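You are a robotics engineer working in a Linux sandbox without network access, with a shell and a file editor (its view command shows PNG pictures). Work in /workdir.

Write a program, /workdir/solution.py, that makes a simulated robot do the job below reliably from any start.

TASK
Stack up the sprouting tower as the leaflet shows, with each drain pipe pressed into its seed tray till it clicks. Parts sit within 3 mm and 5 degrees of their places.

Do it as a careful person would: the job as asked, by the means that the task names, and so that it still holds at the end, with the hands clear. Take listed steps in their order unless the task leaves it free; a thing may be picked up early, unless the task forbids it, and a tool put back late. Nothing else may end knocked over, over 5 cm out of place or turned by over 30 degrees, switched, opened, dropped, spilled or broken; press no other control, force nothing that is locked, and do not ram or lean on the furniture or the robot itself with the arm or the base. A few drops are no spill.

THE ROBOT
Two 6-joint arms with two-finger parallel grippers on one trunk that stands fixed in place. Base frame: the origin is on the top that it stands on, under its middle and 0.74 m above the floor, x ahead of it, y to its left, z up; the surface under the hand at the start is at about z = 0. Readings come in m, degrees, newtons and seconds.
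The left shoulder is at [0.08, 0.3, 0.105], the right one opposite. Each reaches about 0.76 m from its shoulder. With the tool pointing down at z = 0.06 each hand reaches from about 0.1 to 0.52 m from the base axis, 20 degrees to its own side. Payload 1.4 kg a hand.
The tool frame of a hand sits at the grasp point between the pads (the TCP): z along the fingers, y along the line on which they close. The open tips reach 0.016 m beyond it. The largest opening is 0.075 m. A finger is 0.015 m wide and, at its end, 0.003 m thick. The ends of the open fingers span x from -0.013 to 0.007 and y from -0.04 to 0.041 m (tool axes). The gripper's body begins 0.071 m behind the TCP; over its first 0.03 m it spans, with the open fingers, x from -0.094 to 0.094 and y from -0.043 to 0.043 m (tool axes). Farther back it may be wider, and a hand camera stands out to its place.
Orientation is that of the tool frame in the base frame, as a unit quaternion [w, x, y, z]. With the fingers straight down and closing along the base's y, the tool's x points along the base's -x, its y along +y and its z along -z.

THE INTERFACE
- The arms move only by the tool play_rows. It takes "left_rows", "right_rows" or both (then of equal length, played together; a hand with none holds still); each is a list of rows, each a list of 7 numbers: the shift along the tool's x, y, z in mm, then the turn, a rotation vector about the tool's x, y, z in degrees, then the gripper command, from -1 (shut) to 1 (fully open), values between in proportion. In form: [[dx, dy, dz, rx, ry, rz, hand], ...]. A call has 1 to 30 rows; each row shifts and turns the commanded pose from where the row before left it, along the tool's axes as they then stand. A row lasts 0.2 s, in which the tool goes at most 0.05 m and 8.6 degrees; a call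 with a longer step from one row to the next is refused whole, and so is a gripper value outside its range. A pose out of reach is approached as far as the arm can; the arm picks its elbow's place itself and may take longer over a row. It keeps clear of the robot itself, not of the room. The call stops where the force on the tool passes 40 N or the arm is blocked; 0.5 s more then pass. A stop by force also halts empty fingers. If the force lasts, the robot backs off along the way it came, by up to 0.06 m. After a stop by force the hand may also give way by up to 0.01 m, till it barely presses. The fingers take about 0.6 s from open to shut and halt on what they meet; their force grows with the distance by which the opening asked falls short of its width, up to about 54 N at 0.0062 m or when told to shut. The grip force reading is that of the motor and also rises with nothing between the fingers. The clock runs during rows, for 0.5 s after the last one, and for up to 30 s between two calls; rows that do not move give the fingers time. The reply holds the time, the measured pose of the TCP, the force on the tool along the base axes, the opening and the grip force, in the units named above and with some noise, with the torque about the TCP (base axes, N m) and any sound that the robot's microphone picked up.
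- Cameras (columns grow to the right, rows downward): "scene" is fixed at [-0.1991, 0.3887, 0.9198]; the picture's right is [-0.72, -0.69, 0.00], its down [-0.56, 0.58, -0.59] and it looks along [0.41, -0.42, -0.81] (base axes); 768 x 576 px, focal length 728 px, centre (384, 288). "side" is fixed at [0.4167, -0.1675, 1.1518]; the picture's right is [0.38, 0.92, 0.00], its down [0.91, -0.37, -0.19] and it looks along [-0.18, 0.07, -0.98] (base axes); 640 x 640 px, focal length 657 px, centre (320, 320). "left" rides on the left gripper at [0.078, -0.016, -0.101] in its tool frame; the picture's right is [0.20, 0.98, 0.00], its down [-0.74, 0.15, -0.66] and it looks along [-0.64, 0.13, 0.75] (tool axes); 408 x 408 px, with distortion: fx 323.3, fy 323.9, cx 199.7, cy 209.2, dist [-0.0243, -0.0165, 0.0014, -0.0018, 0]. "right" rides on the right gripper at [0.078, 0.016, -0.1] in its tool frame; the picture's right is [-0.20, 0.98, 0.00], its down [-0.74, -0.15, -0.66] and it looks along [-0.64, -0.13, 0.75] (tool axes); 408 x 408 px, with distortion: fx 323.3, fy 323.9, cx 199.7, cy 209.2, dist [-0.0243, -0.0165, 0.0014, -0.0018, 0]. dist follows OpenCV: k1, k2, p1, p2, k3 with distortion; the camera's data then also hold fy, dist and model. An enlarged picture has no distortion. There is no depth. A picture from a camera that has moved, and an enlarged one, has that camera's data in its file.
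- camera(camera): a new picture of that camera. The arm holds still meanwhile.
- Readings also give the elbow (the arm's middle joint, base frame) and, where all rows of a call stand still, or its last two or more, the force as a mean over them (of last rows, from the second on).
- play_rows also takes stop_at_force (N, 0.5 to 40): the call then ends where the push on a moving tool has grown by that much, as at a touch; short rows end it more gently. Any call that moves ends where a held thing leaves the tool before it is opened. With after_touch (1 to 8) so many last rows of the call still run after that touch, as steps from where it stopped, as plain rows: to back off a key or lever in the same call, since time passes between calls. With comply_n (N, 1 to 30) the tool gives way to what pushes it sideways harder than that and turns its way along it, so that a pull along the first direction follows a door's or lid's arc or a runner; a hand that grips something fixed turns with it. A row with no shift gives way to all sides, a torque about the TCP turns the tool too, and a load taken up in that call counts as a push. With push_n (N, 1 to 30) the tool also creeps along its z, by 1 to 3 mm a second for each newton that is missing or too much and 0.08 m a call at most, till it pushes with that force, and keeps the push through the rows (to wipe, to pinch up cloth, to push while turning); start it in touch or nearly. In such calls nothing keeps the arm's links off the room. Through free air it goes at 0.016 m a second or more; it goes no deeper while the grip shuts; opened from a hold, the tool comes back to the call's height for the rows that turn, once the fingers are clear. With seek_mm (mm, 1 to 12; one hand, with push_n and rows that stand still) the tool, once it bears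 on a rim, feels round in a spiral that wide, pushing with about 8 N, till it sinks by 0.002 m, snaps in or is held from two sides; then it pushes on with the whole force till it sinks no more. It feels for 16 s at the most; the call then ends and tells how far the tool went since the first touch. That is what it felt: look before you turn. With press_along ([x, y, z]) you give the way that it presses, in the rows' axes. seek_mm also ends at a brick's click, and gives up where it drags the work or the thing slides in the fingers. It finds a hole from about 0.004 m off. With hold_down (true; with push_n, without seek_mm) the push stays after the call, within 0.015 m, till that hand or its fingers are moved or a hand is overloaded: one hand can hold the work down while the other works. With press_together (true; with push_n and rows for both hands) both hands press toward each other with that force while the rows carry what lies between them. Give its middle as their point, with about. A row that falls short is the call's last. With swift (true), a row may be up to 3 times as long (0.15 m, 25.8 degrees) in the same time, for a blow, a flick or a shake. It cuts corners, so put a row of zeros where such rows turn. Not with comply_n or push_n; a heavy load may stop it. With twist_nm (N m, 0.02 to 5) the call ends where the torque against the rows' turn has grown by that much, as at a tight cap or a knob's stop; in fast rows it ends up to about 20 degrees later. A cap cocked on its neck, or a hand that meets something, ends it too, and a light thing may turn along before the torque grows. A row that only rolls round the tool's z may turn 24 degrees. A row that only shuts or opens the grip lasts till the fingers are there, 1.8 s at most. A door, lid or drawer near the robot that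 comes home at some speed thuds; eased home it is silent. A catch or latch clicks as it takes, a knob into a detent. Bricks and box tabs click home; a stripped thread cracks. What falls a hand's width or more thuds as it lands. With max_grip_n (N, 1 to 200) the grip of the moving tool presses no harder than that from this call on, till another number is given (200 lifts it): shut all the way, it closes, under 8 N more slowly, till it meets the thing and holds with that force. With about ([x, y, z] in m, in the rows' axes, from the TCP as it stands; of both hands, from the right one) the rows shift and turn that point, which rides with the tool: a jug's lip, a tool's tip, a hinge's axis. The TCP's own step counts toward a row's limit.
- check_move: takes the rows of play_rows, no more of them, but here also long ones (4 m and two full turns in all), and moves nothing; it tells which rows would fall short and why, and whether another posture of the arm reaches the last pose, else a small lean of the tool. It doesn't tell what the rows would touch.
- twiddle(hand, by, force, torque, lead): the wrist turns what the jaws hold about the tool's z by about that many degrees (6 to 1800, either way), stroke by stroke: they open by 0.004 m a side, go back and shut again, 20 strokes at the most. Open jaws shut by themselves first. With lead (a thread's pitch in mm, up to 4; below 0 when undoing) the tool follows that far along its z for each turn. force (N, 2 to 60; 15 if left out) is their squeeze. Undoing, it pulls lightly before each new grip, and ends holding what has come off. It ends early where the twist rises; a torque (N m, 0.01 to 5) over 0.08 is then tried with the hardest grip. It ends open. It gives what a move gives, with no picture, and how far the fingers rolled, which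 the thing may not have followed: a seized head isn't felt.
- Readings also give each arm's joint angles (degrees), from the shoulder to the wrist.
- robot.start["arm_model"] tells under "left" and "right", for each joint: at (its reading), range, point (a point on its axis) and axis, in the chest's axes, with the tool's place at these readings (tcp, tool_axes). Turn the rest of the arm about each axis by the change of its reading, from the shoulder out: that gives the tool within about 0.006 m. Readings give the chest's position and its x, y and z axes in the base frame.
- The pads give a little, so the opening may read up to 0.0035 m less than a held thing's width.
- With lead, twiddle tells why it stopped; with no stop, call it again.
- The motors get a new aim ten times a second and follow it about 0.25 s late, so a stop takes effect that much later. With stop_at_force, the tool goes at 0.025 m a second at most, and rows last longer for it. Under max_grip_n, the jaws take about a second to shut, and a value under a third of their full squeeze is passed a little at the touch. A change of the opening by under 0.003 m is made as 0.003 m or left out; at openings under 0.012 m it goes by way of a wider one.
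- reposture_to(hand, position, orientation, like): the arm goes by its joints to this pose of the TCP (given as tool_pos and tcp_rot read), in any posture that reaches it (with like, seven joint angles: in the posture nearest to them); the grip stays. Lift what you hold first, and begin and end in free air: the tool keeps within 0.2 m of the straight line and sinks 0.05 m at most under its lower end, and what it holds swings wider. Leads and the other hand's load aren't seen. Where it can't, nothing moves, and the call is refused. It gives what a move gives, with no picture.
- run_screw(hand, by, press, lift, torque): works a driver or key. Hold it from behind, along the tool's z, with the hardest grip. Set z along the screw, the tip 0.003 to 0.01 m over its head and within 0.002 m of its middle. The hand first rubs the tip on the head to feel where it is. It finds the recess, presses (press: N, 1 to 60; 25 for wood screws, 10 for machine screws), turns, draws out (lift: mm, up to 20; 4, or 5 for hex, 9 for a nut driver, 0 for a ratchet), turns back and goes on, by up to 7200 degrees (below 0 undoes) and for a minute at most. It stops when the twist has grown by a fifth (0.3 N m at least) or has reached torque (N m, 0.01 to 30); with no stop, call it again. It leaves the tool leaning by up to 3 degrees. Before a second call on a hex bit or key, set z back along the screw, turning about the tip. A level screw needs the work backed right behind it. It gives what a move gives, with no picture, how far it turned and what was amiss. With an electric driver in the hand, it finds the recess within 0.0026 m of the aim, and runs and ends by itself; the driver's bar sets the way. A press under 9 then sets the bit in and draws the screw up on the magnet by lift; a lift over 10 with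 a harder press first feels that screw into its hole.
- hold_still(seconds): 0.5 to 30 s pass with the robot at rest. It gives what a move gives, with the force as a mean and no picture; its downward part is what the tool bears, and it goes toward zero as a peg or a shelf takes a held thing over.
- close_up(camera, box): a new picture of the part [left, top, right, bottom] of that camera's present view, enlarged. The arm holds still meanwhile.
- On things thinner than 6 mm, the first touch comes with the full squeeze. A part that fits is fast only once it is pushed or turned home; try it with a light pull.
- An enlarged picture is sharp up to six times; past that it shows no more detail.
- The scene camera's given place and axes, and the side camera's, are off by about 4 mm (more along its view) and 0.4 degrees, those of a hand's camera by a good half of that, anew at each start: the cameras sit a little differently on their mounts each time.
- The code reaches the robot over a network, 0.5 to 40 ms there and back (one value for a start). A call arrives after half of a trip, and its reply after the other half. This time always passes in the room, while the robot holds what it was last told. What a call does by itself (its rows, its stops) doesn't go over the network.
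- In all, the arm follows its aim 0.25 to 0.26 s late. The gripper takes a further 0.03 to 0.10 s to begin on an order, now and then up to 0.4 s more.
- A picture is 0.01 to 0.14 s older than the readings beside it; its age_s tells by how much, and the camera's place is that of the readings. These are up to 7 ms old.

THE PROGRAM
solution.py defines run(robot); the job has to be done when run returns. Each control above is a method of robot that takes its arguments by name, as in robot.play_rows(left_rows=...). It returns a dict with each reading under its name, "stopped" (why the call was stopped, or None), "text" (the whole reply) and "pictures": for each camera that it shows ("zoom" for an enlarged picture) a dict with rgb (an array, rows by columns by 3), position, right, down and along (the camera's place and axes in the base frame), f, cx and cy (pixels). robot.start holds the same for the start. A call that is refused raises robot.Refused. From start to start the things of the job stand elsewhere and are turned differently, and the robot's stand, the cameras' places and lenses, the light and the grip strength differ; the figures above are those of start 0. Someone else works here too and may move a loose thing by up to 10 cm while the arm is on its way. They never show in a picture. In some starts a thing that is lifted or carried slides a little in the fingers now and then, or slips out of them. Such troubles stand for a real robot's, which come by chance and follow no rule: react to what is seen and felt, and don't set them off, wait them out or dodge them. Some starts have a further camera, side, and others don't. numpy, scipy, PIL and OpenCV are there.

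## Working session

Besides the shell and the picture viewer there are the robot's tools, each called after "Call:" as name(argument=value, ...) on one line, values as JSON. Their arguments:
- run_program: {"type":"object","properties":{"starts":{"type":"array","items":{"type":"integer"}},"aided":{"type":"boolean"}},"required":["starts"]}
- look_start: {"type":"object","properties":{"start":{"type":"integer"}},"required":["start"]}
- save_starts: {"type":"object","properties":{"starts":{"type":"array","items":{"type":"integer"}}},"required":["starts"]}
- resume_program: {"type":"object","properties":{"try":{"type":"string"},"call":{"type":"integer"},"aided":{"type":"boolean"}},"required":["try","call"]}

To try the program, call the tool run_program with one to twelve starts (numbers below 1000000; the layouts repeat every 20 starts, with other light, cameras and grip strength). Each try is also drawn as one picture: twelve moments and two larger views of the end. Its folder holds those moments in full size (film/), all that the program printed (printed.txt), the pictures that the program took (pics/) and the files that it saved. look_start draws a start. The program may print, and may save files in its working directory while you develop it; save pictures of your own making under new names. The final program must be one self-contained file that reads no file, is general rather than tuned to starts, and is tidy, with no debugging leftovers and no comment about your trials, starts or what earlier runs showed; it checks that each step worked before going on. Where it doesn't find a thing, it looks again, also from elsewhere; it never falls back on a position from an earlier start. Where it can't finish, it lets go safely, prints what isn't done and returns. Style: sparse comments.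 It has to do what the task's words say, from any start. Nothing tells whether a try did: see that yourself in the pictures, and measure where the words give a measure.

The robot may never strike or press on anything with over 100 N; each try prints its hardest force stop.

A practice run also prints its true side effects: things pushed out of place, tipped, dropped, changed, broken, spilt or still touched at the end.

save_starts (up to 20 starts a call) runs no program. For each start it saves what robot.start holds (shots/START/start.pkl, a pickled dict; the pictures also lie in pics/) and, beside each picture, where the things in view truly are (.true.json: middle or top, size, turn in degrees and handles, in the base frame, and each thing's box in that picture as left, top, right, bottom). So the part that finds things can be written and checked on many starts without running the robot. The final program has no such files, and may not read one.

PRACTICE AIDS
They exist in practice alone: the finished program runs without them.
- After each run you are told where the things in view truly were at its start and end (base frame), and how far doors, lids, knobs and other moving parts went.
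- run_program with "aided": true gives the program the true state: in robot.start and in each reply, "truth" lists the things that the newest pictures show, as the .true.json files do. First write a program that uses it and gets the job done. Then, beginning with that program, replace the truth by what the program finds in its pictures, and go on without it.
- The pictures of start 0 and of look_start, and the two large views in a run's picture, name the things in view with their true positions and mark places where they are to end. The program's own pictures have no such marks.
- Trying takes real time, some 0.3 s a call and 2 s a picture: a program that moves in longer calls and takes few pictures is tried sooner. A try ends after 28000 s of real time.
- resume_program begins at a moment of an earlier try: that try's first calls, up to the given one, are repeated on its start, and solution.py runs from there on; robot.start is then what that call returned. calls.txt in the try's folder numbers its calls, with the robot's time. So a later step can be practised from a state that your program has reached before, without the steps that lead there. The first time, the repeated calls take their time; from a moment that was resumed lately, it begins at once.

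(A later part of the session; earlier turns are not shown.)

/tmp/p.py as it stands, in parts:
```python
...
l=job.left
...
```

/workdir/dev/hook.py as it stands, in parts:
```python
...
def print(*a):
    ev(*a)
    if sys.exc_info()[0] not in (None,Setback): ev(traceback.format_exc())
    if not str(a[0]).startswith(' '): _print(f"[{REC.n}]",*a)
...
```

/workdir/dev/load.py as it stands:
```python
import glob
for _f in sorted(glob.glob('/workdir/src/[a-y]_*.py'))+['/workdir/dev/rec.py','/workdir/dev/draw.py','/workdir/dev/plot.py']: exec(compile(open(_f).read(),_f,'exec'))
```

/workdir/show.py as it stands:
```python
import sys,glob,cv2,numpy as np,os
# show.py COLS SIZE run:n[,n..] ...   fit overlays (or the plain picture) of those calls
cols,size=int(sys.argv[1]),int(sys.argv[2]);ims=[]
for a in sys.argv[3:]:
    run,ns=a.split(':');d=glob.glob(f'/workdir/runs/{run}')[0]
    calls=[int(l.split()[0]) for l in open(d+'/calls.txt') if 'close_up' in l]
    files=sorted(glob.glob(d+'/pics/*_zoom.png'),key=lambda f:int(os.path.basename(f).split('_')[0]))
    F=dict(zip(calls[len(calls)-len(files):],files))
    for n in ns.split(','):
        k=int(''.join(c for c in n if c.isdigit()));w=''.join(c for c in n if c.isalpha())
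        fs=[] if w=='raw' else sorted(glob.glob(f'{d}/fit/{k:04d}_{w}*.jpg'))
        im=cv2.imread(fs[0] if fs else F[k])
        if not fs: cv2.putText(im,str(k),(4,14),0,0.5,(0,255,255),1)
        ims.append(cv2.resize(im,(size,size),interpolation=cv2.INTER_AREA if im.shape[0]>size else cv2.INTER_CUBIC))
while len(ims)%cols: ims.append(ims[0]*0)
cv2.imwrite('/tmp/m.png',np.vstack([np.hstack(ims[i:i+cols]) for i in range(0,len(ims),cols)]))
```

View /tmp/m.png

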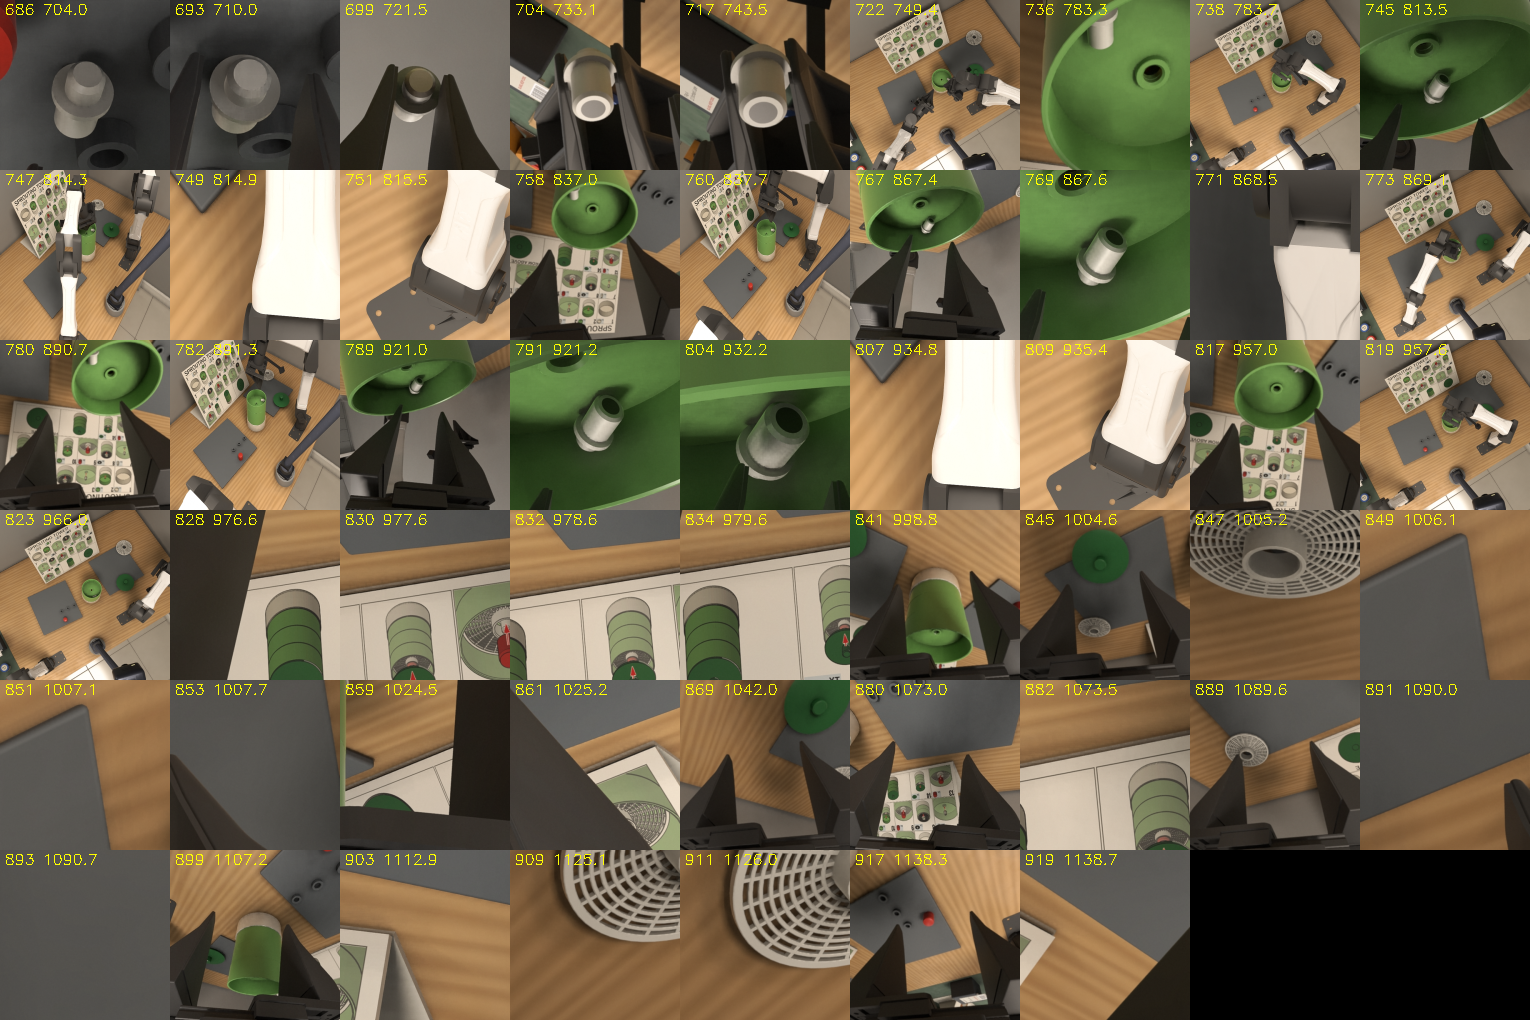

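```bash
cd /workdir && ls src && cat src/f_*.py
```

```text
a_base.py
b_shapes.py
c_fit.py
d_arm.py
e_find.py
f_plan.py
g_room.py
h_job.py


# ---------------------------------------------------------------- planning

JOINT_WEIGHT = np.array([1.0, 1.0, 0.8, 0.5, 0.4, 0.3])
TRAVEL_ROOM = 0.02


@functools.lru_cache(maxsize=None)
def hand_points(side, opening_mm):
    """Balls that cover a hand, in its tool frame. They swell with the distance from the tips, as the doubt does."""
    balls = []
    for z in (16, 13, 9, 4, -2, -10, -18, -26, -34, -46, -60):
        x0, x1, y0, y1 = (np.interp(-z, -FINGER[:, 0], FINGER[:, k]) for k in range(1, 5))
        xs = np.linspace(x0, x1, min(7, 2 + int((x1 - x0) / 6)))
        balls += [(x, s * (opening_mm / 2 + y), z, 0) for x in xs for y in (y0, y1) for s in (1, -1)]
    balls += [(x, y, z, 0) for x in np.linspace(-95, 8, 6) for y in np.linspace(-52, 52, 5) for z in (-66, -95)]
    balls += [(-44, 0, z, 40) for z in (-110, -140, -170, -200)]
    y = -16 if side == "left" else 16
    balls += [(x, y * x / 87, -112, 9) for x in (10, 25, 40, 55, 70)] + [(87, y, -108, 19)]
    balls = np.array(balls, float) * 1e-3
    balls[:, 3] += 0.05 * np.maximum(np.linalg.norm(balls[:, :3] - [0, 0, 0.016], axis=1) - 0.02, 0)
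    return balls


def arm_points(side, q, opening, held=None):
    T, joints = forward(side, q)
    balls = hand_points(side, round(opening * 1e3))
    if held is not None:
        rings = apply(held.T, held.shape.rings(24 if held.extent > 0.03 else 8))
        balls = np.vstack([balls, np.c_[rings, np.zeros(len(rings))]])
    links = np.vstack([np.linspace(joints[2], joints[3], 6), np.linspace(joints[3], joints[4], 3), joints[5]])
    return np.vstack([np.c_[apply(T, balls[:, :3]), balls[:, 3]], np.c_[links, np.full(10, 0.055)]])


class Obstacles:
    def __init__(self, solids):
        self.solids = list(solids)
        self.middles = np.array([s.middle for s in self.solids]).reshape(-1, 3)
        self.extents = np.array([s.extent for s in self.solids])

    def clearance(self, balls, enough):
        near = cdist(self.middles, balls[:, :3]) - self.extents[:, None] - balls[:, 3] < enough
        for k in np.flatnonzero(near.any(1)):
            enough = min(enough, (self.solids[k].distance(balls[near[k], :3]) - balls[near[k], 3]).min())
        return enough

    def hide(self, eye, point):
        """How much of what lies round a point the things hide from an eye; small things count less."""
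        points = point + np.array([(0, 0, 0), (1, 0, 0), (0, 1, 0), (-1, 0, 0), (0, -1, 0)]) * 0.008
        hidden = np.zeros(len(points))
        for solid in self.solids:
            if solid.extent > 0.015 and solid.distance(point[None])[0] > 0.005:
                hidden = np.maximum(hidden, (solid.first_hit(eye, points) < 1) * (1 if solid.extent > 0.03 else 0.29))
        return hidden.mean()


def own_clearance(side, q, balls):
    """How far a hand keeps from its own arm's foot and upper arm."""
    _, joints = forward(side, q)
    links = np.vstack([np.linspace(arm_base(side), joints[0], 3), np.linspace(joints[0], joints[1], 7)])
    return (cdist(links, balls[:-10, :3]) - balls[:-10, 3]).min() - 0.05


def find_path(side, start, goal, opening, held, obstacles, rng):
    """Corners of a path between two postures that keeps clear, or None."""
    def room(q):
        balls = arm_points(side, q, opening, held)
        return min(obstacles.clearance(balls, TRAVEL_ROOM), own_clearance(side, q, balls))

    ends = [(forward(side, q)[0][:3, 3], room(q) - 0.002) for q in (start, goal)]
    if ends[1][1] < 0:
        return None

    def clear(q):
        p = forward(side, q)[0][:3, 3]
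        return room(q) >= min([TRAVEL_ROOM] + [r + 0.25 * max(np.linalg.norm(p - e) - 0.01, 0) for e, r in ends])

    def passable(a, b):
        n = int(np.abs((b - a) * JOINT_WEIGHT).max() / 1.5) + 1
        return all(clear(a + (b - a) * k / n) for k in sorted(range(1, n), key=lambda k: -(k & -k)))

    nodes, known = [start, goal], {}
    for spread, tries in ((0, 1), (0.4, 60), (0.8, 80), (1.3, 200), (2.0, 400)):
        for _ in range(120 if spread else 0):
            q = start + (goal - start) * np.clip(rng.uniform(-0.3, 1.3), 0, 1)
            q = np.clip(q + spread * rng.normal([0, -8, -8, 0, 0, 0], [10, 14, 16, 14, 8, 12]), Q_LOW + 4, Q_HIGH - 4)
            if np.abs(inverse(side, forward(side, q)[0])[0] - q).max() < 0.1 and q[2] > 38 and clear(q):
                nodes.append(q)
        cost = cdist(nodes * JOINT_WEIGHT, nodes * JOINT_WEIGHT) + 8.0
        for _ in range(tries):
            for (a, b), ok in known.items():
                cost[a, b] = cost[b, a] = cost[a, b] if ok else np.inf
            before = dijkstra(cost, indices=1, return_predecessors=True)[1]
            if before[0] < 0:
                break
            route = [0]
            while route[-1] != 1:
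                route.append(before[route[-1]])
            for a, b in zip(route, route[1:]):
                if (a, b) not in known:
                    known[a, b] = passable(nodes[a], nodes[b])
                if not known[a, b]:
                    break
            else:
                return [nodes[k] for k in route]


def within_reach(side, T, margin=4.0):
    """This pose, or the one leaning outward from it by as little as lets the arm get there."""
    across = heading(bearing(T[:3, 3] - arm_base(side)) - 90)
    for lean in range(0, 46, 3):
        leaning = pose(rot(across, lean) @ T[:3, :3], T[:3, 3])
        if inverse(side, leaning)[1] > margin:
            return leaning


def finger_chord(direction, depth):
    """The two ends of the line across a finger's face, that far behind its foremost point in a direction (mm)."""
    edge = np.vstack([FINGER[:, [1, 3, 0]], FINGER[::-1, [2, 3, 0]]]) * [1, 0, 1]
    level = edge @ direction - (FINGER[0, 0] * direction[2] + max(FINGER[0, 1:3] * direction[0])) + depth
    ends = [a + (b - a) * s / (s - t) for a, b, s, t in zip(edge, np.roll(edge, -1, 0), level, np.roll(level, -1)) if (s > 0) != (t > 0)]
    return np.array(ends[:2])


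class Hold:
    """A way to take a part: `body` is where it lies in the tool's frame.

    Held so, a part can be put on its seat ("place"), be handed to the other arm ("pass"), or only be moved ("shift").
    """

    def __init__(self, body, width, play, use, cost):
        self.body, self.use, self.cost = body, use, cost
        self.width, self.opening = width * 1e-3, (width + play) * 1e-3


def slanted(slant):
    """The axes of a part that lies in the fingers' plane, so many degrees from pointing at the wrist."""
    return rot([0, 1, 0], 180 + slant)


def end_hold(shape, slant, tips, level, width, play, cost=0.0, aside=0.0):
    """From one end, with the tips at the height `tips` and the axis through the middle of the pads `level` behind them."""
    R, way = slanted(slant), 1 if abs(slant) < 90 else -1
    origin = finger_chord(-way * R[:, 2], level).mean(0) + [0, aside, 0] - R[:, 2] * (tips + way * level)
    return Hold(Body(shape, pose(R, origin * 1e-3)), width, play, "place" if way > 0 else "pass", cost)


def side_hold(shape, slant, edge, depth, width, play, cost=0.0):
    """From the side, with the tips `depth` past the axis and the fingers reaching up to the height `edge`."""
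    R = slanted(slant)
    ends = finger_chord(R[:, 0] * np.sign(R[2, 0]), depth)
    origin = ends[(ends @ R[:, 2]).argmax()] - R[:, 2] * edge
    return Hold(Body(shape, pose(R, origin * 1e-3)), width, play, "pass", cost)


def skew_hold(shape, slant, skew, height, depth, cost):
    """From the side at any height, and askew to the fingers, which turn the part straight as they shut."""
    R = slanted(slant)
    inward = R[:, 0] * np.sign(R[2, 0])
    R = rot(inward, skew) @ R
    T = pose(R, (finger_chord(inward, depth).mean(0) - R[:, 2] * height) * 1e-3)
    skin = [heading(a) * r + UP * z for r, z in np.linspace(shape.a, shape.b, 10).reshape(-1, 2) for a in range(0, 360, 30)]
    x, y, z = apply(T, skin).T * 1e3
    y = y[(z < FINGER[0, 0] + 1) & (x < FINGER[0, 2] + 1) & (x > np.interp(-z, -FINGER[:, 0], FINGER[:, 1]) - 1)]
    return Hold(Body(shape, translation([0, -(y.min() + y.max()) / 2e3, 0]) @ T), np.ptp(y), 7, "shift", cost)


def shift_holds(shape, heights, depth):
    """Holds across and along a lying part, and shallow ones for when it lies close to something."""
    middle, slants = shape.high * 500, [s * a for a in (45, 60, 75, 90, 105, 120, 135) for s in (1, -1)]
    holds = [skew_hold(shape, a, skew, height, depth, k + abs(skew) / 10)
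             for k, height in enumerate(heights) for a in slants for skew in (0, 15, -15, 30, -30)]
    holds += [skew_hold(shape, -90, s * 90 + skew, middle, depth - 0.5, 1 + abs(skew) / 5) for s in (1, -1) for skew in (0, 14, -14)]
    for a, s, skew in itertools.product(range(45, 136, 10), (1, -1), (0, 14, -14)):
        holds += [skew_hold(shape, s * a, skew + turn, height, 0.65 * depth, 3 + abs(skew) / 5)
                  for turn, height in ((0, 0.5), (0, 2 * middle - 1), (90, middle), (-90, middle))]
    return holds


HOLDS = {
    TRAY: [end_hold(TRAY, a, 29, 16, 3, 19, abs(a - 15) / 25, s * 56.5) for a in (-15, 0, 10, 20, 30, 38, 46) for s in (1, -1)],
    MESH: [end_hold(MESH, a, 7, 7, 34, 14, abs(a - 10) / 15) for a in (-10, 0, 10, 18, 26, 34)],
    LID: [end_hold(LID, a, 16.5, 8, 24, 16, abs(a - 10) / 15) for a in (-10, 0, 10, 18, 26, 34, 42)],
    BELL: [end_hold(BELL, a, 13, 5, 26, 9, abs(a - 12) / 20) for a in (0, 10, 18, 26, 34, 42)]
    + [end_hold(BELL, 180 + a, 10.5, 5, 26, 9) for a in (0, 15, 30)]
    + [side_hold(BELL, a, 11, 8, 26, 9) for a in (-105, -90, -75, 90, 105, 120)] + shift_holds(BELL, (12,), 6),
    PIPE: [end_hold(PIPE, a, tips, 6, 12, 10, abs(a - 11) / 6 + (tips - 11.5) / 2) for a in (5, 11, 17, 24) for tips in (11.5, 13.5, 15)]
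    + [end_hold(PIPE, 180 + a, 6, 3, 9.6, 9) for a in (0, 12, 24)]
    + [side_hold(PIPE, a, 10.5, 4.5, 16, 7, abs(a + 92) / 25 if a < 0 else 2) for a in (-115, -102, -92, -82, -70, 110, 122, 133)]
    + shift_holds(PIPE, (11, 20, 5), 3.8),
}


def way_out(body):
    """The direction in which a resting part is lifted."""
    return body.axis * np.sign(body.axis[2]) if abs(body.axis[2]) > 0.9 else UP


def best_pose(side, held, body, way, lifts, opening, things, supports, step=10, least=3.0, eye=None):
    """The best tool pose for having `held` (in the tool's frame) where `body` is, coming in along `way`.

    The tool must get there, and to the first of the `lifts` before it, with no change of lean and with `least` degrees
    left to each joint. An eye on the tool must see the body on the way. Gives (cost, pose).
    """
    y = np.cross(UP, body.axis) if abs(body.axis[2]) < 0.9 else np.cross(body.axis, [1.0, 0, 0])
    level = pose(np.c_[unit(np.cross(y, body.axis)), unit(y), body.axis], body.origin)
    cheapest, back = (np.inf, None), inv(held.T)
    for spin in range(0, 360, step):
        T = level @ pose(rot(UP, spin), 0) @ back
        q, margin = inverse(side, T)
        if margin > least:
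            margin = min(margin, inverse(side, shifted(T, way * lifts[0]))[1])
        cost = 12 / max(margin, 1) + max(6 - margin, 0) + (q[4] / 45) ** 2 + (q[5] / 120) ** 2
        if margin < least or abs(q[4]) > 75 or cost >= cheapest[0]:
            continue
        balls = arm_points(side, q, opening)
        if supports.clearance(balls, 0.002) < 0.0012 or own_clearance(side, q, balls) < 0.005:
            continue
        room = 0.008
        for lift in (0, *lifts):
            room = things.clearance(balls + [*way * lift, 0], room)
        if room > 0.0005 and (eye is None or things.hide(apply(T, eye) + way * 0.02, body.middle) < 0.3):
            cost += 3 * (1 - room / 0.008) ** 2 + (0 if eye is None else 8 * things.hide(apply(T, eye), body.middle))
            cheapest = min(cheapest, (cost, T), key=lambda b: b[0])
    return cheapest
```

```bash
cd /workdir && sed -n 700,724p runs/031_start232/calls.txt; python3 show.py 4 380 031_start232:699,704,713,717,721,722,723,735,736,745,769,803,804,817 2>&1 | tail -1; cat src/d_arm.py
```

```text
700 722.4 s play_rows
701 727.5 s play_rows
702 732.5 s play_rows
703 732.5 s close_up
704 733.1 s close_up
705 734.2 s play_rows
706 735.9 s play_rows
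707 736.0 s close_up
708 737.5 s play_rows
709 738.3 s play_rows
710 739.0 s play_rows
711 739.8 s play_rows
712 740.5 s play_rows
713 741.2 s play_rows
714 742.0 s play_rows
715 742.7 s play_rows
716 743.4 s play_rows
717 743.5 s close_up
718 745.7 s play_rows
719 746.4 s reposture_to
720 749.2 s play_rows
721 749.2 s close_up
722 749.4 s close_up
723 754.8 s play_rows
724 759.9 s play_rows
KeyError: 713


# ---------------------------------------------------------------- one arm

OPEN = 0.075
STICTION = np.array([0.3, 0.7, 1.0, 0.9, 0.7, 0.8])
SAG = np.array([0.0, 0.6, 2.0, 0.6, 0.0, 0.0])  # how much more it may take to raise a joint
JITTER = np.array([0.12, 0.18, 0.18, 0.12, 0.1, 0.1])
LAG = np.array([0.0, 0.0, 0.0, 0.44, 0.44, 0.44])
JOINT_SETS = [[j for j in range(6) if k >> j & 1] for k in range(1, 64)]


class Setback(Exception):
    """A step went wrong in a way that a fresh look and another try may put right."""


def friction(side, q):
    """How far below and above each joint its aim must usually lie for it to slip; that grows with the weight it bears."""
    T, joints = forward(side, q)
    wrist, tool = (np.array([joints[3], T[:3, 3]]) - arm_base(side)) @ heading(q[0])
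    band = np.array([-STICTION, STICTION])
    band[:, 1] += np.array([-3.6, 1.7]) * max(wrist - 0.13, 0)
    band[0, 3] -= 3 * max(tool - wrist - 0.04, 0)
    return band


def between(A, B, s):
    turn = from_rotvec(rotvec(A[:3, :3].T @ B[:3, :3]) * s)
    return pose(A[:3, :3] @ turn, A[:3, 3] + (B[:3, 3] - A[:3, 3]) * s)


def shifted(T, d):
    return pose(T[:3, :3], T[:3, 3] + d)


def swung(side, T, point, shift):
    """The pose T, shifted, and tipped about a point of the tool by as much as leaves the elbow as it was."""
    q, goal = inverse(side, T)[0], shifted(T, shift)
    pivot, most = apply(goal, point), 300 * np.linalg.norm(shift)

    def tipped(deg):
        R = rot(heading(q[0] + 90), deg)
        return pose(R, pivot - R @ pivot) @ goal

    a, b = (inverse(side, tipped(deg))[0][2] - q[2] for deg in (0, 1))
    return tipped(np.clip(a / (a - b or 1), -most, most))


def steps_between(A, B, shift, turn):
    return max(np.linalg.norm(B[:3, 3] - A[:3, 3]) / shift, np.linalg.norm(rotvec(A[:3, :3].T @ B[:3, :3])) / turn)


def line(A, B, shift=0.012, turn=3.0):
    n = max(1, math.ceil(steps_between(A, B, shift, turn)))
    return [between(A, B, (i + 1) / n) for i in range(n)]


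def camera_pose(picture):
    axes = np.array([picture["right"], picture["down"], picture["along"]], float).T
    return pose(Rotation.from_matrix(axes).as_matrix(), picture["position"])


class Link:
    """The line to the robot. An arm at rest creeps a little, so every reply is read for both arms."""

    def __init__(self, robot):
        self.robot, self.start, self.arms, self.clicked = robot, robot.start, [], False

    def call(self, control, **arguments):
        try:
            reply = getattr(self.robot, control)(**arguments)
        except self.robot.Refused as refusal:
            raise Setback(f"{control} was refused: {refusal}")
        self.clicked |= any(sound in str(reply.get("heard")) for sound in ("snap", "click"))
        if control != "close_up":
            for arm in self.arms:
                arm.read(reply)
        return reply


class Camera:
    """offset is how far things appear in it from where the room's map has them."""

    def __init__(self, link, name):
        picture = link.start["pictures"][name]
        self.link, self.name, self.offset = link, name, np.zeros(3)
        self.lens = {k: picture[k] for k in ("f", "cx", "cy", "rgb")}
        self.T, self.gains = camera_pose(picture), white_balance(picture["rgb"])

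    def picture(self, points):
        """A picture of the part of the view that shows these points, or of all of it."""
        view = View(self.lens, self.T)
        low, high = np.zeros(2), view.size
        if points is not None:
            uv = view.project(points)
            half = np.clip(((uv.max(0) - uv.min(0)) / view.size).max() / 2, 1 / 12, 1 / 2) * view.size
            middle = np.clip((uv.max(0) + uv.min(0)) / 2, half, view.size - half)
            low, high = middle - half, middle + half
        picture = self.link.call("close_up", camera=self.name, box=[int(round(v)) for v in (*low, *high)])["pictures"]["zoom"]
        return {**picture, "rgb": picture["rgb"] * self.gains}

    def look(self, points=None, hiders=()):
        return View(self.picture(points), self.T, hiders)


class Arm:
    """Moves one arm in spite of its joints' friction: each joint is aimed past its goal by what it takes to slip.

    held is the part in the fingers, in the tool's frame, and goes counts the tries made with it;
    exit is the shift that takes the hand out of a tight place.
    """

    def __init__(self, link, side):
        self.link, self.side, self.camera = link, side, Camera(link, side)
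        self.read(link.start)
        link.arms.append(self)
        self.aim, self.grip = self.T, 1.0
        self.mount = inv(self.T) @ self.camera.T
        self.bias = np.zeros((2, 6))
        self.offset, self.tower_offset, self.blind = np.zeros(3), None, 0.005
        self.hold = self.held = self.exit = None
        self.goes = 0

    def read(self, reply):
        w, x, y, z = reply[self.side + "_tcp_rot"]
        self.T = pose(Rotation.from_quat([x, y, z, w]).as_matrix(), reply[self.side + "_tool_pos"])
        a, s = reply[self.side + "_joint angles"], 1 if self.side == "right" else -1
        self.q = np.array([s * a[0], a[1], a[3], a[4], s * (90 - a[5]), -s * a[6]], float)
        self.opening = reply[self.side + "_grip_width"]

    def sync(self):
        """Make the aim known again, by setting it to where the tool is."""
        x, y, z, w = map(float, Rotation.from_matrix(self.T[:3, :3]).as_quat())
        self.aim = self.T
        with contextlib.suppress(Setback):
            self.link.call("reposture_to", hand=self.side, position=self.T[:3, 3].tolist(), orientation=[w, x, y, z])

    def play(self, aims, grips=None, **options):
        rows, poses, last = [], [], self.aim
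        for i, aim in enumerate(aims):
            for T in line(last, aim, 0.048, 8.3):
                step, last = inv(last) @ T, T
                rows.append([*map(float, step[:3, 3] * 1e3), *map(float, rotvec(step[:3, :3])),
                             self.grip if grips is None else float(grips[i])])
                poses.append(T)
        self.grip = rows[-1][6]
        size = math.ceil(len(rows) / math.ceil(len(rows) / 30))
        for i in range(0, len(rows), size):
            reply = self.link.call("play_rows", **{self.side + "_rows": rows[i:i + size]}, **options)
            self.aim = poses[i:i + size][-1]
            if reply["stopped"] or "out of reach" in reply["text"]:
                self.sync()
                if reply["stopped"] or len(rows) > 3:
                    raise Setback(f"the {self.side} arm stopped: {reply['stopped'] or 'out of reach'}")

    def lead(self):
        return inverse(self.side, self.aim)[0] - self.q

    def slip(self, q=None):
        return friction(self.side, self.q if q is None else q) + self.bias

    def follow(self, path, rest=1):
        """Go through a list of joint angles, one for each row; each joint is on the point of slipping before it moves."""
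        path, lead, aims = np.array([self.q, *path]), np.clip(self.lead(), *self.slip()), []
        for k, q in enumerate(path):
            ahead = path[k:] - path[max(k - 1, 0)]
            coming = ahead[(np.abs(ahead) > 0.08).argmax(0), range(6)]
            down, up = self.slip(q)
            lead = np.where(coming > 0.08, up, np.where(coming < -0.08, down, lead))
            lag = LAG * (path[min(k + 1, len(path) - 1)] - q)
            aims.append(forward(self.side, np.clip(q + lead + lag, Q_LOW, Q_HIGH))[0])
        self.play(aims + aims[-1:] * rest)

    def sweep(self, corners):
        path = []
        for a, b in zip(corners, corners[1:]):
            n = int(np.abs((b - a) * [1, 1, 0.9, 0.8, 0.7, 0.6]).max() / 3.5) + 2
            path += [a + (b - a) * (1 - math.cos(math.pi * (k + 1) / n)) / 2 for k in range(n)]
        self.follow(path, 2)

    def glide(self, goal, shift=0.012, free=True):
        before, path = self.q, [inverse(self.side, T)[0] for T in line(self.T, goal, shift, shift * 250)]
        self.follow(path, 2)
        if free and np.abs(path[-1] - self.q).max() < 0.6:
            self.learn(before, 0.4)

    def learn(self, before, least):
        lead, usual, moved = self.lead(), friction(self.side, self.q), self.q - before
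        for j in np.flatnonzero((np.abs(moved) > least) & (moved * (lead - self.slip().mean(0)) > 0)):
            way = int(moved[j] > 0)
            self.bias[way, j] = np.clip((self.bias[way, j] + lead[j] - usual[way, j]) / 2, -0.6 - SAG[j] / 2, 0.6)

    def nudge(self, e, J):
        """A small step against the error e, by the joints that will do it most surely; J is their effect on it."""
        before, lead, slip, options = self.q, self.lead(), self.slip(), []
        for js in JOINT_SETS:
            change = np.zeros(6)
            change[js] = np.linalg.solve(J[:, js].T @ J[:, js] + 0.05 * np.eye(len(js)), J[:, js].T @ e)
            way = np.sign(change)
            slack = np.maximum(way * (np.where(way > 0, slip[1], slip[0]) - lead) - 1.3 * JITTER, 0) * np.abs(way)
            noise = (J ** 2).sum(0) * (JITTER * np.where(slack > 0.1, 1, 0.6)) ** 2
            options.append((((e - J @ change) ** 2).sum() + 0.5 * noise[js].sum() + 0.05 * change @ change, js, way * slack + 0.75 * change))
        low, high = friction(self.side, before)
        lead = np.clip(lead + min(options, key=lambda o: o[0])[2], np.minimum(low, slip[0]) - 1.2 - SAG, np.maximum(high, slip[1]) + 1.2)
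        self.play([forward(self.side, np.clip(before + lead, Q_LOW, Q_HIGH))[0]])
        self.learn(before, 0.15)

    def error(self, goal, point):
        return np.r_[apply(goal, point) - apply(self.T, point), rotvec(goal[:3, :3] @ self.T[:3, :3].T)]

    def settle(self, goal, point, tolerance, turn, tries=9):
        """Bring a point of the tool to its place at the goal."""
        W = np.eye(6) / turn
        W[:3, :3] = gauge(tolerance)
        for _ in range(tries):
            e = W @ self.error(goal, point)
            if max(np.linalg.norm(e[:3]), np.linalg.norm(e[3:])) < 1:
                return
            self.nudge(e, W @ jacobian(self.side, self.q, apply(self.T, point)))

    def creep(self, place, way, point, tolerance, turn):
        """Take a point of the tool to a place, along a line that runs that way; False if something holds it up.

        The elbow stays still, for it would set off with a jerk.
        """
        start, shift = self.T, place - apply(self.T, point)
        for left in np.linspace(shift @ way, 0, max(math.ceil(shift @ way / 0.0023), 1) + 1)[1:]:
            goal = swung(self.side, start, point, shift - way * left)
            self.settle(goal, point, tolerance, turn, 4 if left else 6)
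            if self.error(goal, point)[:3] @ way > 0.0025:
                return False
        return True

    def relax(self):
        """Take the strain off the joints, so that they stay where they are."""
        self.play(line(self.aim, forward(self.side, np.clip(self.q + self.slip().mean(0), Q_LOW, Q_HIGH))[0], 0.02, 6.0))

    def set_opening(self, opening, **options):
        self.grip = float(np.clip(2 * opening / OPEN - 1, -1, 1))
        self.play([self.aim], **options)

    def look(self, points=None, hiders=()):
        self.camera.T = self.T @ self.mount
        picture = self.camera.picture(points)
        return View(picture, self.T @ self.mount, [*hand_solids(self.T, self.opening, self.blind), *hiders])


def hull(body, margin):
    """Points round a body, for framing it in a picture."""
    a = np.linspace(0, 2 * np.pi, 12, endpoint=False)
    r, s = body.shape.radius + margin, body.shape
    return apply(body.T, [(r * math.cos(t), r * math.sin(t), z) for t in a for z in (s.low - margin, s.high + margin)])
```

```bash
cd /workdir && python3 show.py 4 380 031_start232:699raw,703raw,704raw,707raw,717raw,721raw,722raw,736raw,745raw,769raw,804raw,817raw 2>&1 | tail -1; cat dev/hook.py; cat dev/run.py | head -30; cat ev.sh
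```

```text
# ======== development hooks
import pickle, time, os, io, sys, traceback
np.set_printoptions(precision=3,suppress=True,linewidth=170)
LOG=[]; EVENTS=open('events.txt','w') if __name__!='__main__' else sys.stdout
_print=print
def ev(*a):
    _print(f"[{REC.n} {REC.t:.0f}s]",*a,file=EVENTS,flush=True)
def print(*a):
    ev(*a)
    if sys.exc_info()[0] not in (None,Setback): ev(traceback.format_exc())
    if not str(a[0]).startswith(' '): _print(f"[{REC.n}]",*a)
KNOWN=[]
def watch_truth(truth):
    out=[]
    for t in truth:
        c=np.array(t.get('centre',[9,9,9]));same=[k for k in KNOWN if k[0]==t['name']]
        k=min(same,key=lambda k:np.linalg.norm(k[1]-c),default=None)
        if k is not None and np.linalg.norm(k[1]-c)<1e-5 and k[2]==t.get('tilt'): continue
        if k is not None and np.linalg.norm(k[1]-c)<0.004: KNOWN[:]=[x for x in KNOWN if x is not k]
        KNOWN.append((t['name'],c,t.get('tilt')))
        b=[k[1] for k in KNOWN if 'basin' in k[0]]
        if b and np.linalg.norm((c-b[-1])[:2])<0.012 and 'basin' not in t['name']: out.append(f"{t['name'].split()[-1]}({(c-b[-1])[0]*1e3:.0f},{(c-b[-1])[1]*1e3:.0f},{c[2]*1e3:.0f}/{t['tilt']})")
        elif REC.n>3 and c[2]<0.045: out.append(f"{t['name'].split()[-1]}@{c}/{t.get('tilt')}")
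    if out: ev('    TRUE',*out)
class Rec:
    def __init__(s,robot): s._r=robot; s.start=robot.start; s.Refused=robot.Refused; s.n=0; s.t=0
    def __getattr__(s,name):
        f=getattr(s._r,name)
        def call(**k):
            s.n+=1
            r=f(**k); s.t=r.get('time_s',s.t)
            if s.n==1: ev('keys',list(r))
            if r.get('truth'): watch_truth(r['truth'])
            if name!='close_up':
                LOG.append(dict(n=s.n,call=name,args=k,r={a:b for a,b in r.items() if a!='pictures'}))
                for l in r['text'].split('\n'):
                    if 'sound' in l.lower() or 'hear' in l.lower(): ev('SOUND',l)
                if r.get('stopped'): ev('STOP',r['stopped'])
            return r
        return call
def overlay(view,b,others,plain):
    im=np.ascontiguousarray(view.rgb[:,:,::-1]).astype(np.uint8)
    e=Edges(b,[view],others,3,300,plain)
    if e.n:
        like=(e.strength*np.exp(-0.5*(e.at/0.8)**2)).max(1)
        for u,l in zip(e.uv,like): cv2.circle(im,(int(u[0]*16-8),int(u[1]*16-8)),14,(255,0,255) if l<0.3 else (255,255,0),-1,cv2.LINE_AA,4)
    cv2.putText(im,f"{view.n} {b.shape.name} {b.score:.2f} n{b.seen}",(4,14),0,0.5,(0,255,255),1)
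    return im
_fit=fit; _vinit=View.__init__; PENDING={}
def vinit(s,*a,**k): _vinit(s,*a,**k); s.n=REC.n
View.__init__=vinit
def flush():
    for (n,name),(v,b,o,p) in PENDING.items(): cv2.imwrite(f'fit/{n:04d}_{name}.jpg',overlay(v,b,o,p))
    PENDING.clear()
VIEWS={};FITS=[]
def fit(guess,views,shift,tilt,others=(),plain=False,count=260):
    b=_fit(guess,views,shift,tilt,others,plain,count)
    if PENDING and all(k[0]<views[0].n for k in PENDING): flush()
    if callable(others): others=others(b)
    f=sys._getframe(1);chain=[]
    while f and len(chain)<9: chain.append(f.f_code.co_name);f=f.f_back
    caller=[c for c in chain if c not in ('track','<genexpr>','<listcomp>','within','refind','likeliest')][0]
    if caller not in ('forget_moved','register'):
        many=caller=='identify' or 'refind' in chain or '<genexpr>' in chain
        for v in views:
            key=(v.n,b.shape.name)
            if key not in PENDING or not many or b.support>PENDING[key][1].support: PENDING[key]=(v,b,list(others),plain)
        if caller!='identify' and 'refind' not in chain:
            for v in views: VIEWS[v.n]=(v.T,v.hiders)
            FITS.append(dict(n=[v.n for v in views],caller=caller,guess=guess,shift=shift,tilt=tilt,others=list(others),plain=plain,out=b))
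            ev(f"     fit {caller} {b.shape.name} {b.score:.2f} n{b.seen} d{b.doubt*1e3:.2f} moved {np.round((b.middle-guess.middle)*1e3,1)} {angle(b.axis,guess.axis):.1f}")
    return b
_refind=refind
def refind(body,view,others=(),bulk=None):
    b=_refind(body,view,others,bulk);VIEWS[view.n]=(view.T,view.hiders)
    FITS.append(dict(n=[view.n],caller='refind',guess=body,others=list(others(b) if callable(others) else others),bulk=bulk and bulk.name,out=b))
    ev(f"     fit refind {b.shape.name} {b.score:.2f} n{b.seen} moved {np.round((b.middle-body.middle)*1e3,1)} {angle(b.axis,body.axis):.1f}")
    return b
_fit_stack=fit_stack
def fit_stack(bodies,views,others):
    B,sup=_fit_stack(bodies,views,others)
    for v in views: VIEWS[v.n]=(v.T,v.hiders)
    for b in B:
        b=Body(b.shape,b.T);b.score=sup/200
        FITS.append(dict(n=[v.n for v in views],caller='stack',guess=bodies[0],others=others(B[0])+[x for x in B if x.T is not b.T],out=b))
    return B,sup
def brief(x):
    if isinstance(x,Body): return f"{x.shape.name}@{np.round(x.middle,3)}/{angle(x.axis,UP):.0f},{bearing(x.axis):.0f}"
    if isinstance(x,Shape): return x.name
    if isinstance(x,Arm): return x.side
    if isinstance(x,Camera): return x.name
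    if isinstance(x,Hold): return f"hold{HOLDS[x.body.shape].index(x)}"
    if isinstance(x,(list,tuple)): return '('+' '.join(brief(v) for v in x[:16])+')'
    if isinstance(x,np.ndarray): return str(np.round(x[:3,3],3) if x.shape==(4,4) else np.round(x,3))
    return str(x)[:20]
def traced(cls,name,args=2):
    f=getattr(cls,name)
    def g(s,*a,**k):
        t=time.process_time(); ev('>',name,*[brief(x) for x in a[:args]]); r=f(s,*a,**k)
        if r is not None or time.process_time()-t>3: ev('<',name,brief(r),f'cpu {time.process_time()-t:.1f}')
        return r
    setattr(cls,name,g)
for _n in ('calibrate','survey','choose','sight','close_in','meeting','hand_over','place','back_off','travel','post','set_down','fetch','resting_place','examine','search_tower','vantage'):
    if hasattr(Job,_n): traced(Job,_n)
SHAPES={s.name:s for s in (BASIN,TRAY,PIPE,MESH,BELL,LID,SOCKET,HUB,*STACKS)}
class P(pickle.Pickler):
    def persistent_id(s,o):
        if isinstance(o,Rec): return ('robot',)
        if isinstance(o,Shape): return ('shape',o.name)
        if isinstance(o,Hold): return ('hold',o.body.shape.name,HOLDS[o.body.shape].index(o))
        if isinstance(o,type) and o.__name__ in ('Job','Room','Arm','Camera','Body','Convex','Link'): return ('class',o.__name__)
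class U(pickle.Unpickler):
    def persistent_load(s,p):
        return REC if p[0]=='robot' else SHAPES[p[1]] if p[0]=='shape' else globals()[p[1]] if p[0]=='class' else HOLDS[SHAPES[p[1]]][p[2]]
def checkpoint(name):
    f=getattr(Job,name)
    def g(job,*a):
        if name=='add': ev('MAP',brief(job.room.loose),'TOWER',brief(job.room.tower[:1]),len(job.room.tower),'offsets',job.left.offset,job.right.offset)
        for c in job.cameras+[x.camera for x in job.arms]: c.lens['rgb']=np.zeros(c.lens['rgb'].shape[:2]+(0,),np.uint8)
        P(open(f'state/{REC.n}.pkl','wb')).dump(job); ev('CHECKPOINT',name,REC.n); return f(job,*a)
    setattr(Job,name,g)
for _n in ('add','hand_over','place'): checkpoint(_n)
_run=run; _Job=Job
def run(robot):
    global REC,Job
    REC=Rec(robot); os.makedirs('fit',exist_ok=True); os.makedirs('state',exist_ok=True)
    if robot.start.get('time_s',0)>0:
        src,n=open('/workdir/resume.txt').read().split(); REC.n=int(n)
        job=U(open(f'/workdir/runs/{src}/state/{n}.pkl','rb')).load(); job.rests=getattr(job,'rests',None) or {a:[q] for a,q in job.rest.items()}; job.prepare=lambda:None; del STEPS[:len(job.room.tower)-1]
        class Job(_Job):
            def __new__(c,robot): return job
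        _Job.prepare=lambda s:True; del job.prepare
    try: _run(REC)
    finally:
        flush(); P(open('fits.pkl','wb')).dump((VIEWS,FITS)); pickle.dump(LOG,open('log.pkl','wb')); _print('cpu',round(time.process_time()))
exec(open('/workdir/dev/load.py').read())
import json,re,sys
from PIL import Image
SHAPES={s.name:s for s in (BASIN,TRAY,PIPE,MESH,BELL,LID,SOCKET,HUB,*STACKS)}
class FakeRobot:
    Refused=RuntimeError
class U(pickle.Unpickler):
    def persistent_load(s,p):
        return FakeRobot() if p[0]=='robot' else SHAPES[p[1]] if p[0]=='shape' else globals()[p[1]] if p[0]=='class' else HOLDS[SHAPES[p[1]]][p[2]]
class Run:
    def __init__(s,name):
        s.dir=glob.glob(f'/workdir/runs/{name}')[0]
        calls=[int(l.split()[0]) for l in open(s.dir+'/calls.txt') if 'close_up' in l]
        files=sorted(glob.glob(s.dir+'/pics/*_zoom.png'),key=lambda f:int(os.path.basename(f).split('_')[0]))
        s.file=dict(zip(calls[len(calls)-len(files):],files))
        s.log=pickle.load(open(s.dir+'/log.pkl','rb'))
        if os.path.exists(s.dir+'/fits.pkl'): s.views,s.fits=U(open(s.dir+'/fits.pkl','rb')).load()
    def state(s,n): return U(open(f'{s.dir}/state/{n}.pkl','rb')).load()
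    def pic(s,n):
        p=json.load(open(s.file[n][:-3]+'json'));p['rgb']=np.array(Image.open(s.file[n]).convert('RGB'));return p
    def reply(s,n): return [e for e in s.log if e['n']<=n][-1]['r']
    def view(s,n):
        T,hiders=s.views[n];return View(s.pic(n),T,hiders)
    def hand_view(s,n,arm,blind=None):
        p=s.pic(n);arm.read(s.reply(n));arm.T=camera_pose(p)@inv(arm.given_mount)
        return View(p,arm.T@arm.mount,hand_solids(arm.T,arm.opening,arm.blind if blind is None else blind))
def wire(view,solids,im,scale=2,col=(0,255,255)):
    for c in solids:
        uv=view.project(c.points[view.depth(c.points)>0.02])*scale
        if len(uv)>2: cv2.polylines(im,[cv2.convexHull(np.clip(uv,-9000,9000).astype(np.int32))],True,col,1,cv2.LINE_AA)
#!/bin/sh
# ev.sh RUN FROM TO [f]   events between two call numbers; f = with fits
awk -v a=$2 -v b=$3 '{n=substr($1,2)+0; if(n>=a&&n<=b)print}' /workdir/runs/$1/events.txt | if [ "$4" = f ]; then grep -v '> travel\|CHECKP\|back_off'; else grep -v '> travel\|  fit \|CHECKP\|back_off\|MAP'; fi | cut -c1-${W:-200}
```

View /tmp/m.png

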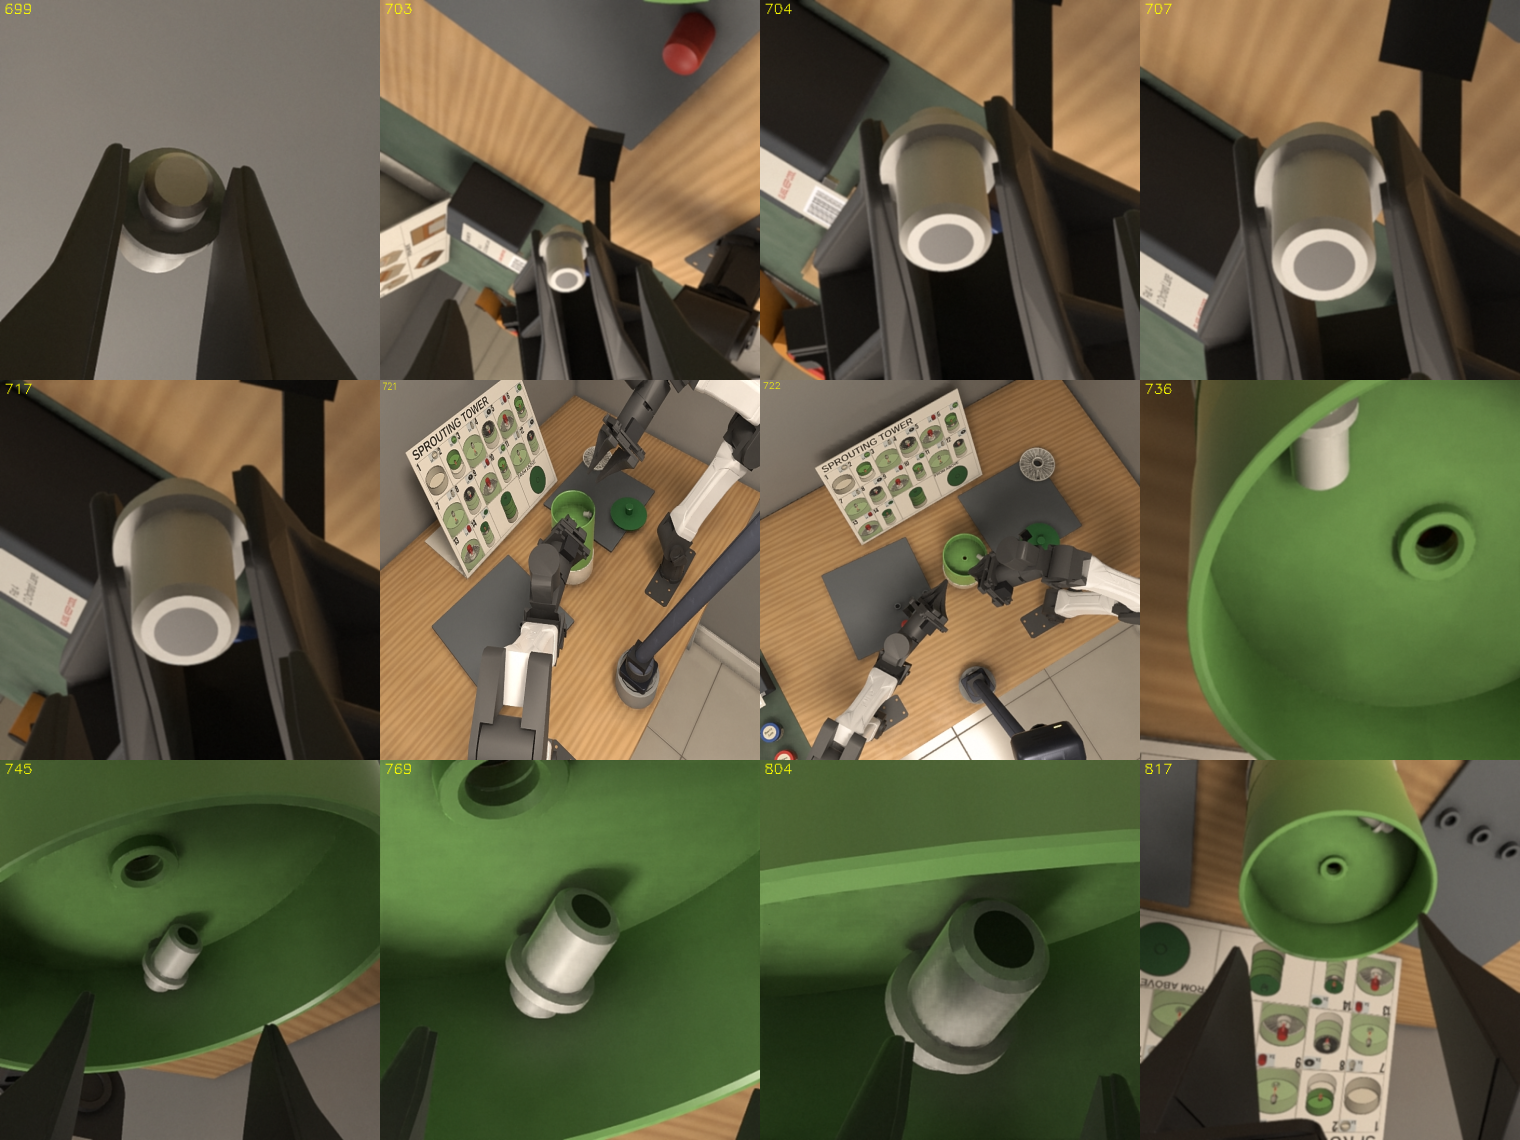

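```bash
cd /workdir && sed -n 1,175p src/b_shapes.py | grep -n "TRAY\b\|BASIN\|LID\b\|MESH\b\|PIPE\b\|BELL\b\|STACK" | head -30; python3 - <<'E'
import glob,os,cv2,numpy as np
d='runs/031_start235'
calls=[l.split() for l in open(d+'/calls.txt')]
cu=[c for c in calls if 'close_up' in c[-1]]
files=sorted(glob.glob(d+'/pics/*_zoom.png'),key=lambda f:int(os.path.basename(f).split('_')[0]))
F=list(zip(cu[len(cu)-len(files):],files))
sel=[(c,f) for c,f in F if 60<float(c[1])<1000]
print(len(sel))
ims=[]
for c,f in sel[::3][:120]:
    im=cv2.resize(cv2.imread(f),(125,125),interpolation=cv2.INTER_AREA);cv2.putText(im,c[0],(4,14),0,0.5,(0,255,255),1);ims.append(im)
while len(ims)%12: ims.append(ims[0]*0)
cv2.imwrite('/tmp/m.png',np.vstack([np.hstack(ims[i:i+12]) for i in range(0,len(ims),12)]))
E
```

```text
297
```

View /tmp/m.png

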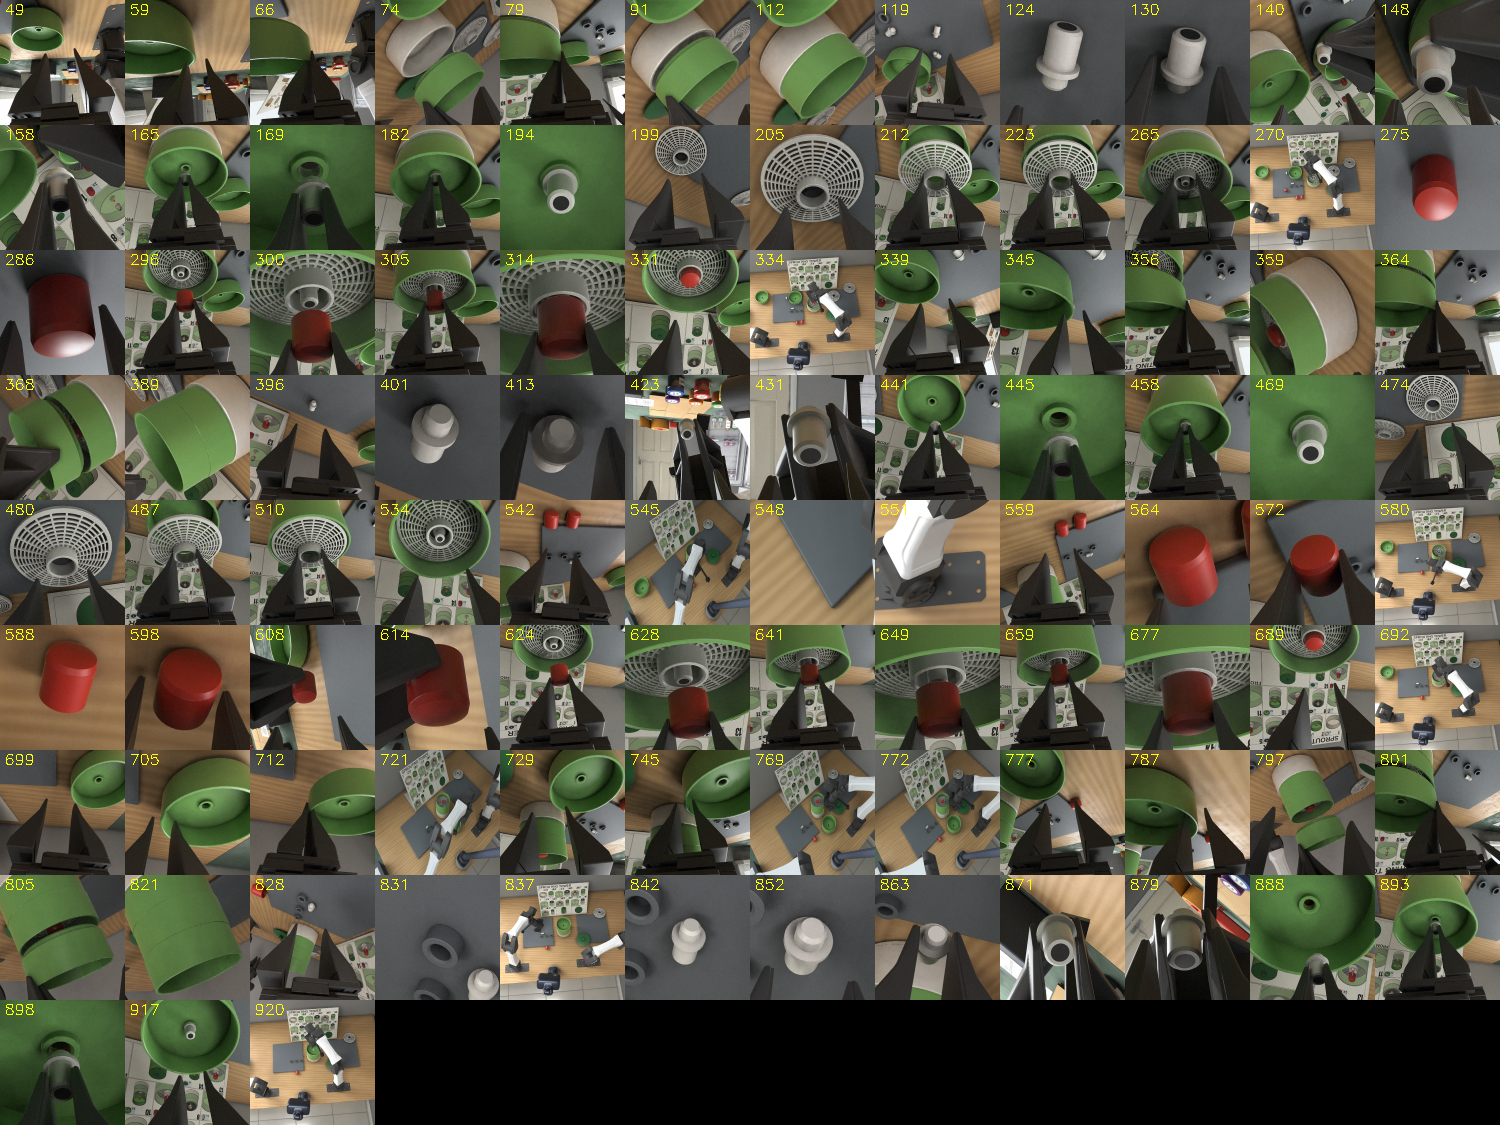

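```bash
cd /workdir && cat > solution.py <<'E'
def run(robot):
    r = robot.camera(camera="side" if "side" in robot.start.get("pictures", {}) else "scene")
    for t in r.get("truth", []):
        if t.get("centre") and abs(t["centre"][0]-0.36) < 0.02 and abs(t["centre"][1]+0.114) < 0.02:
            print(t["name"], t["centre"], t.get("tilt"))
E
```

```text
(no output)
```

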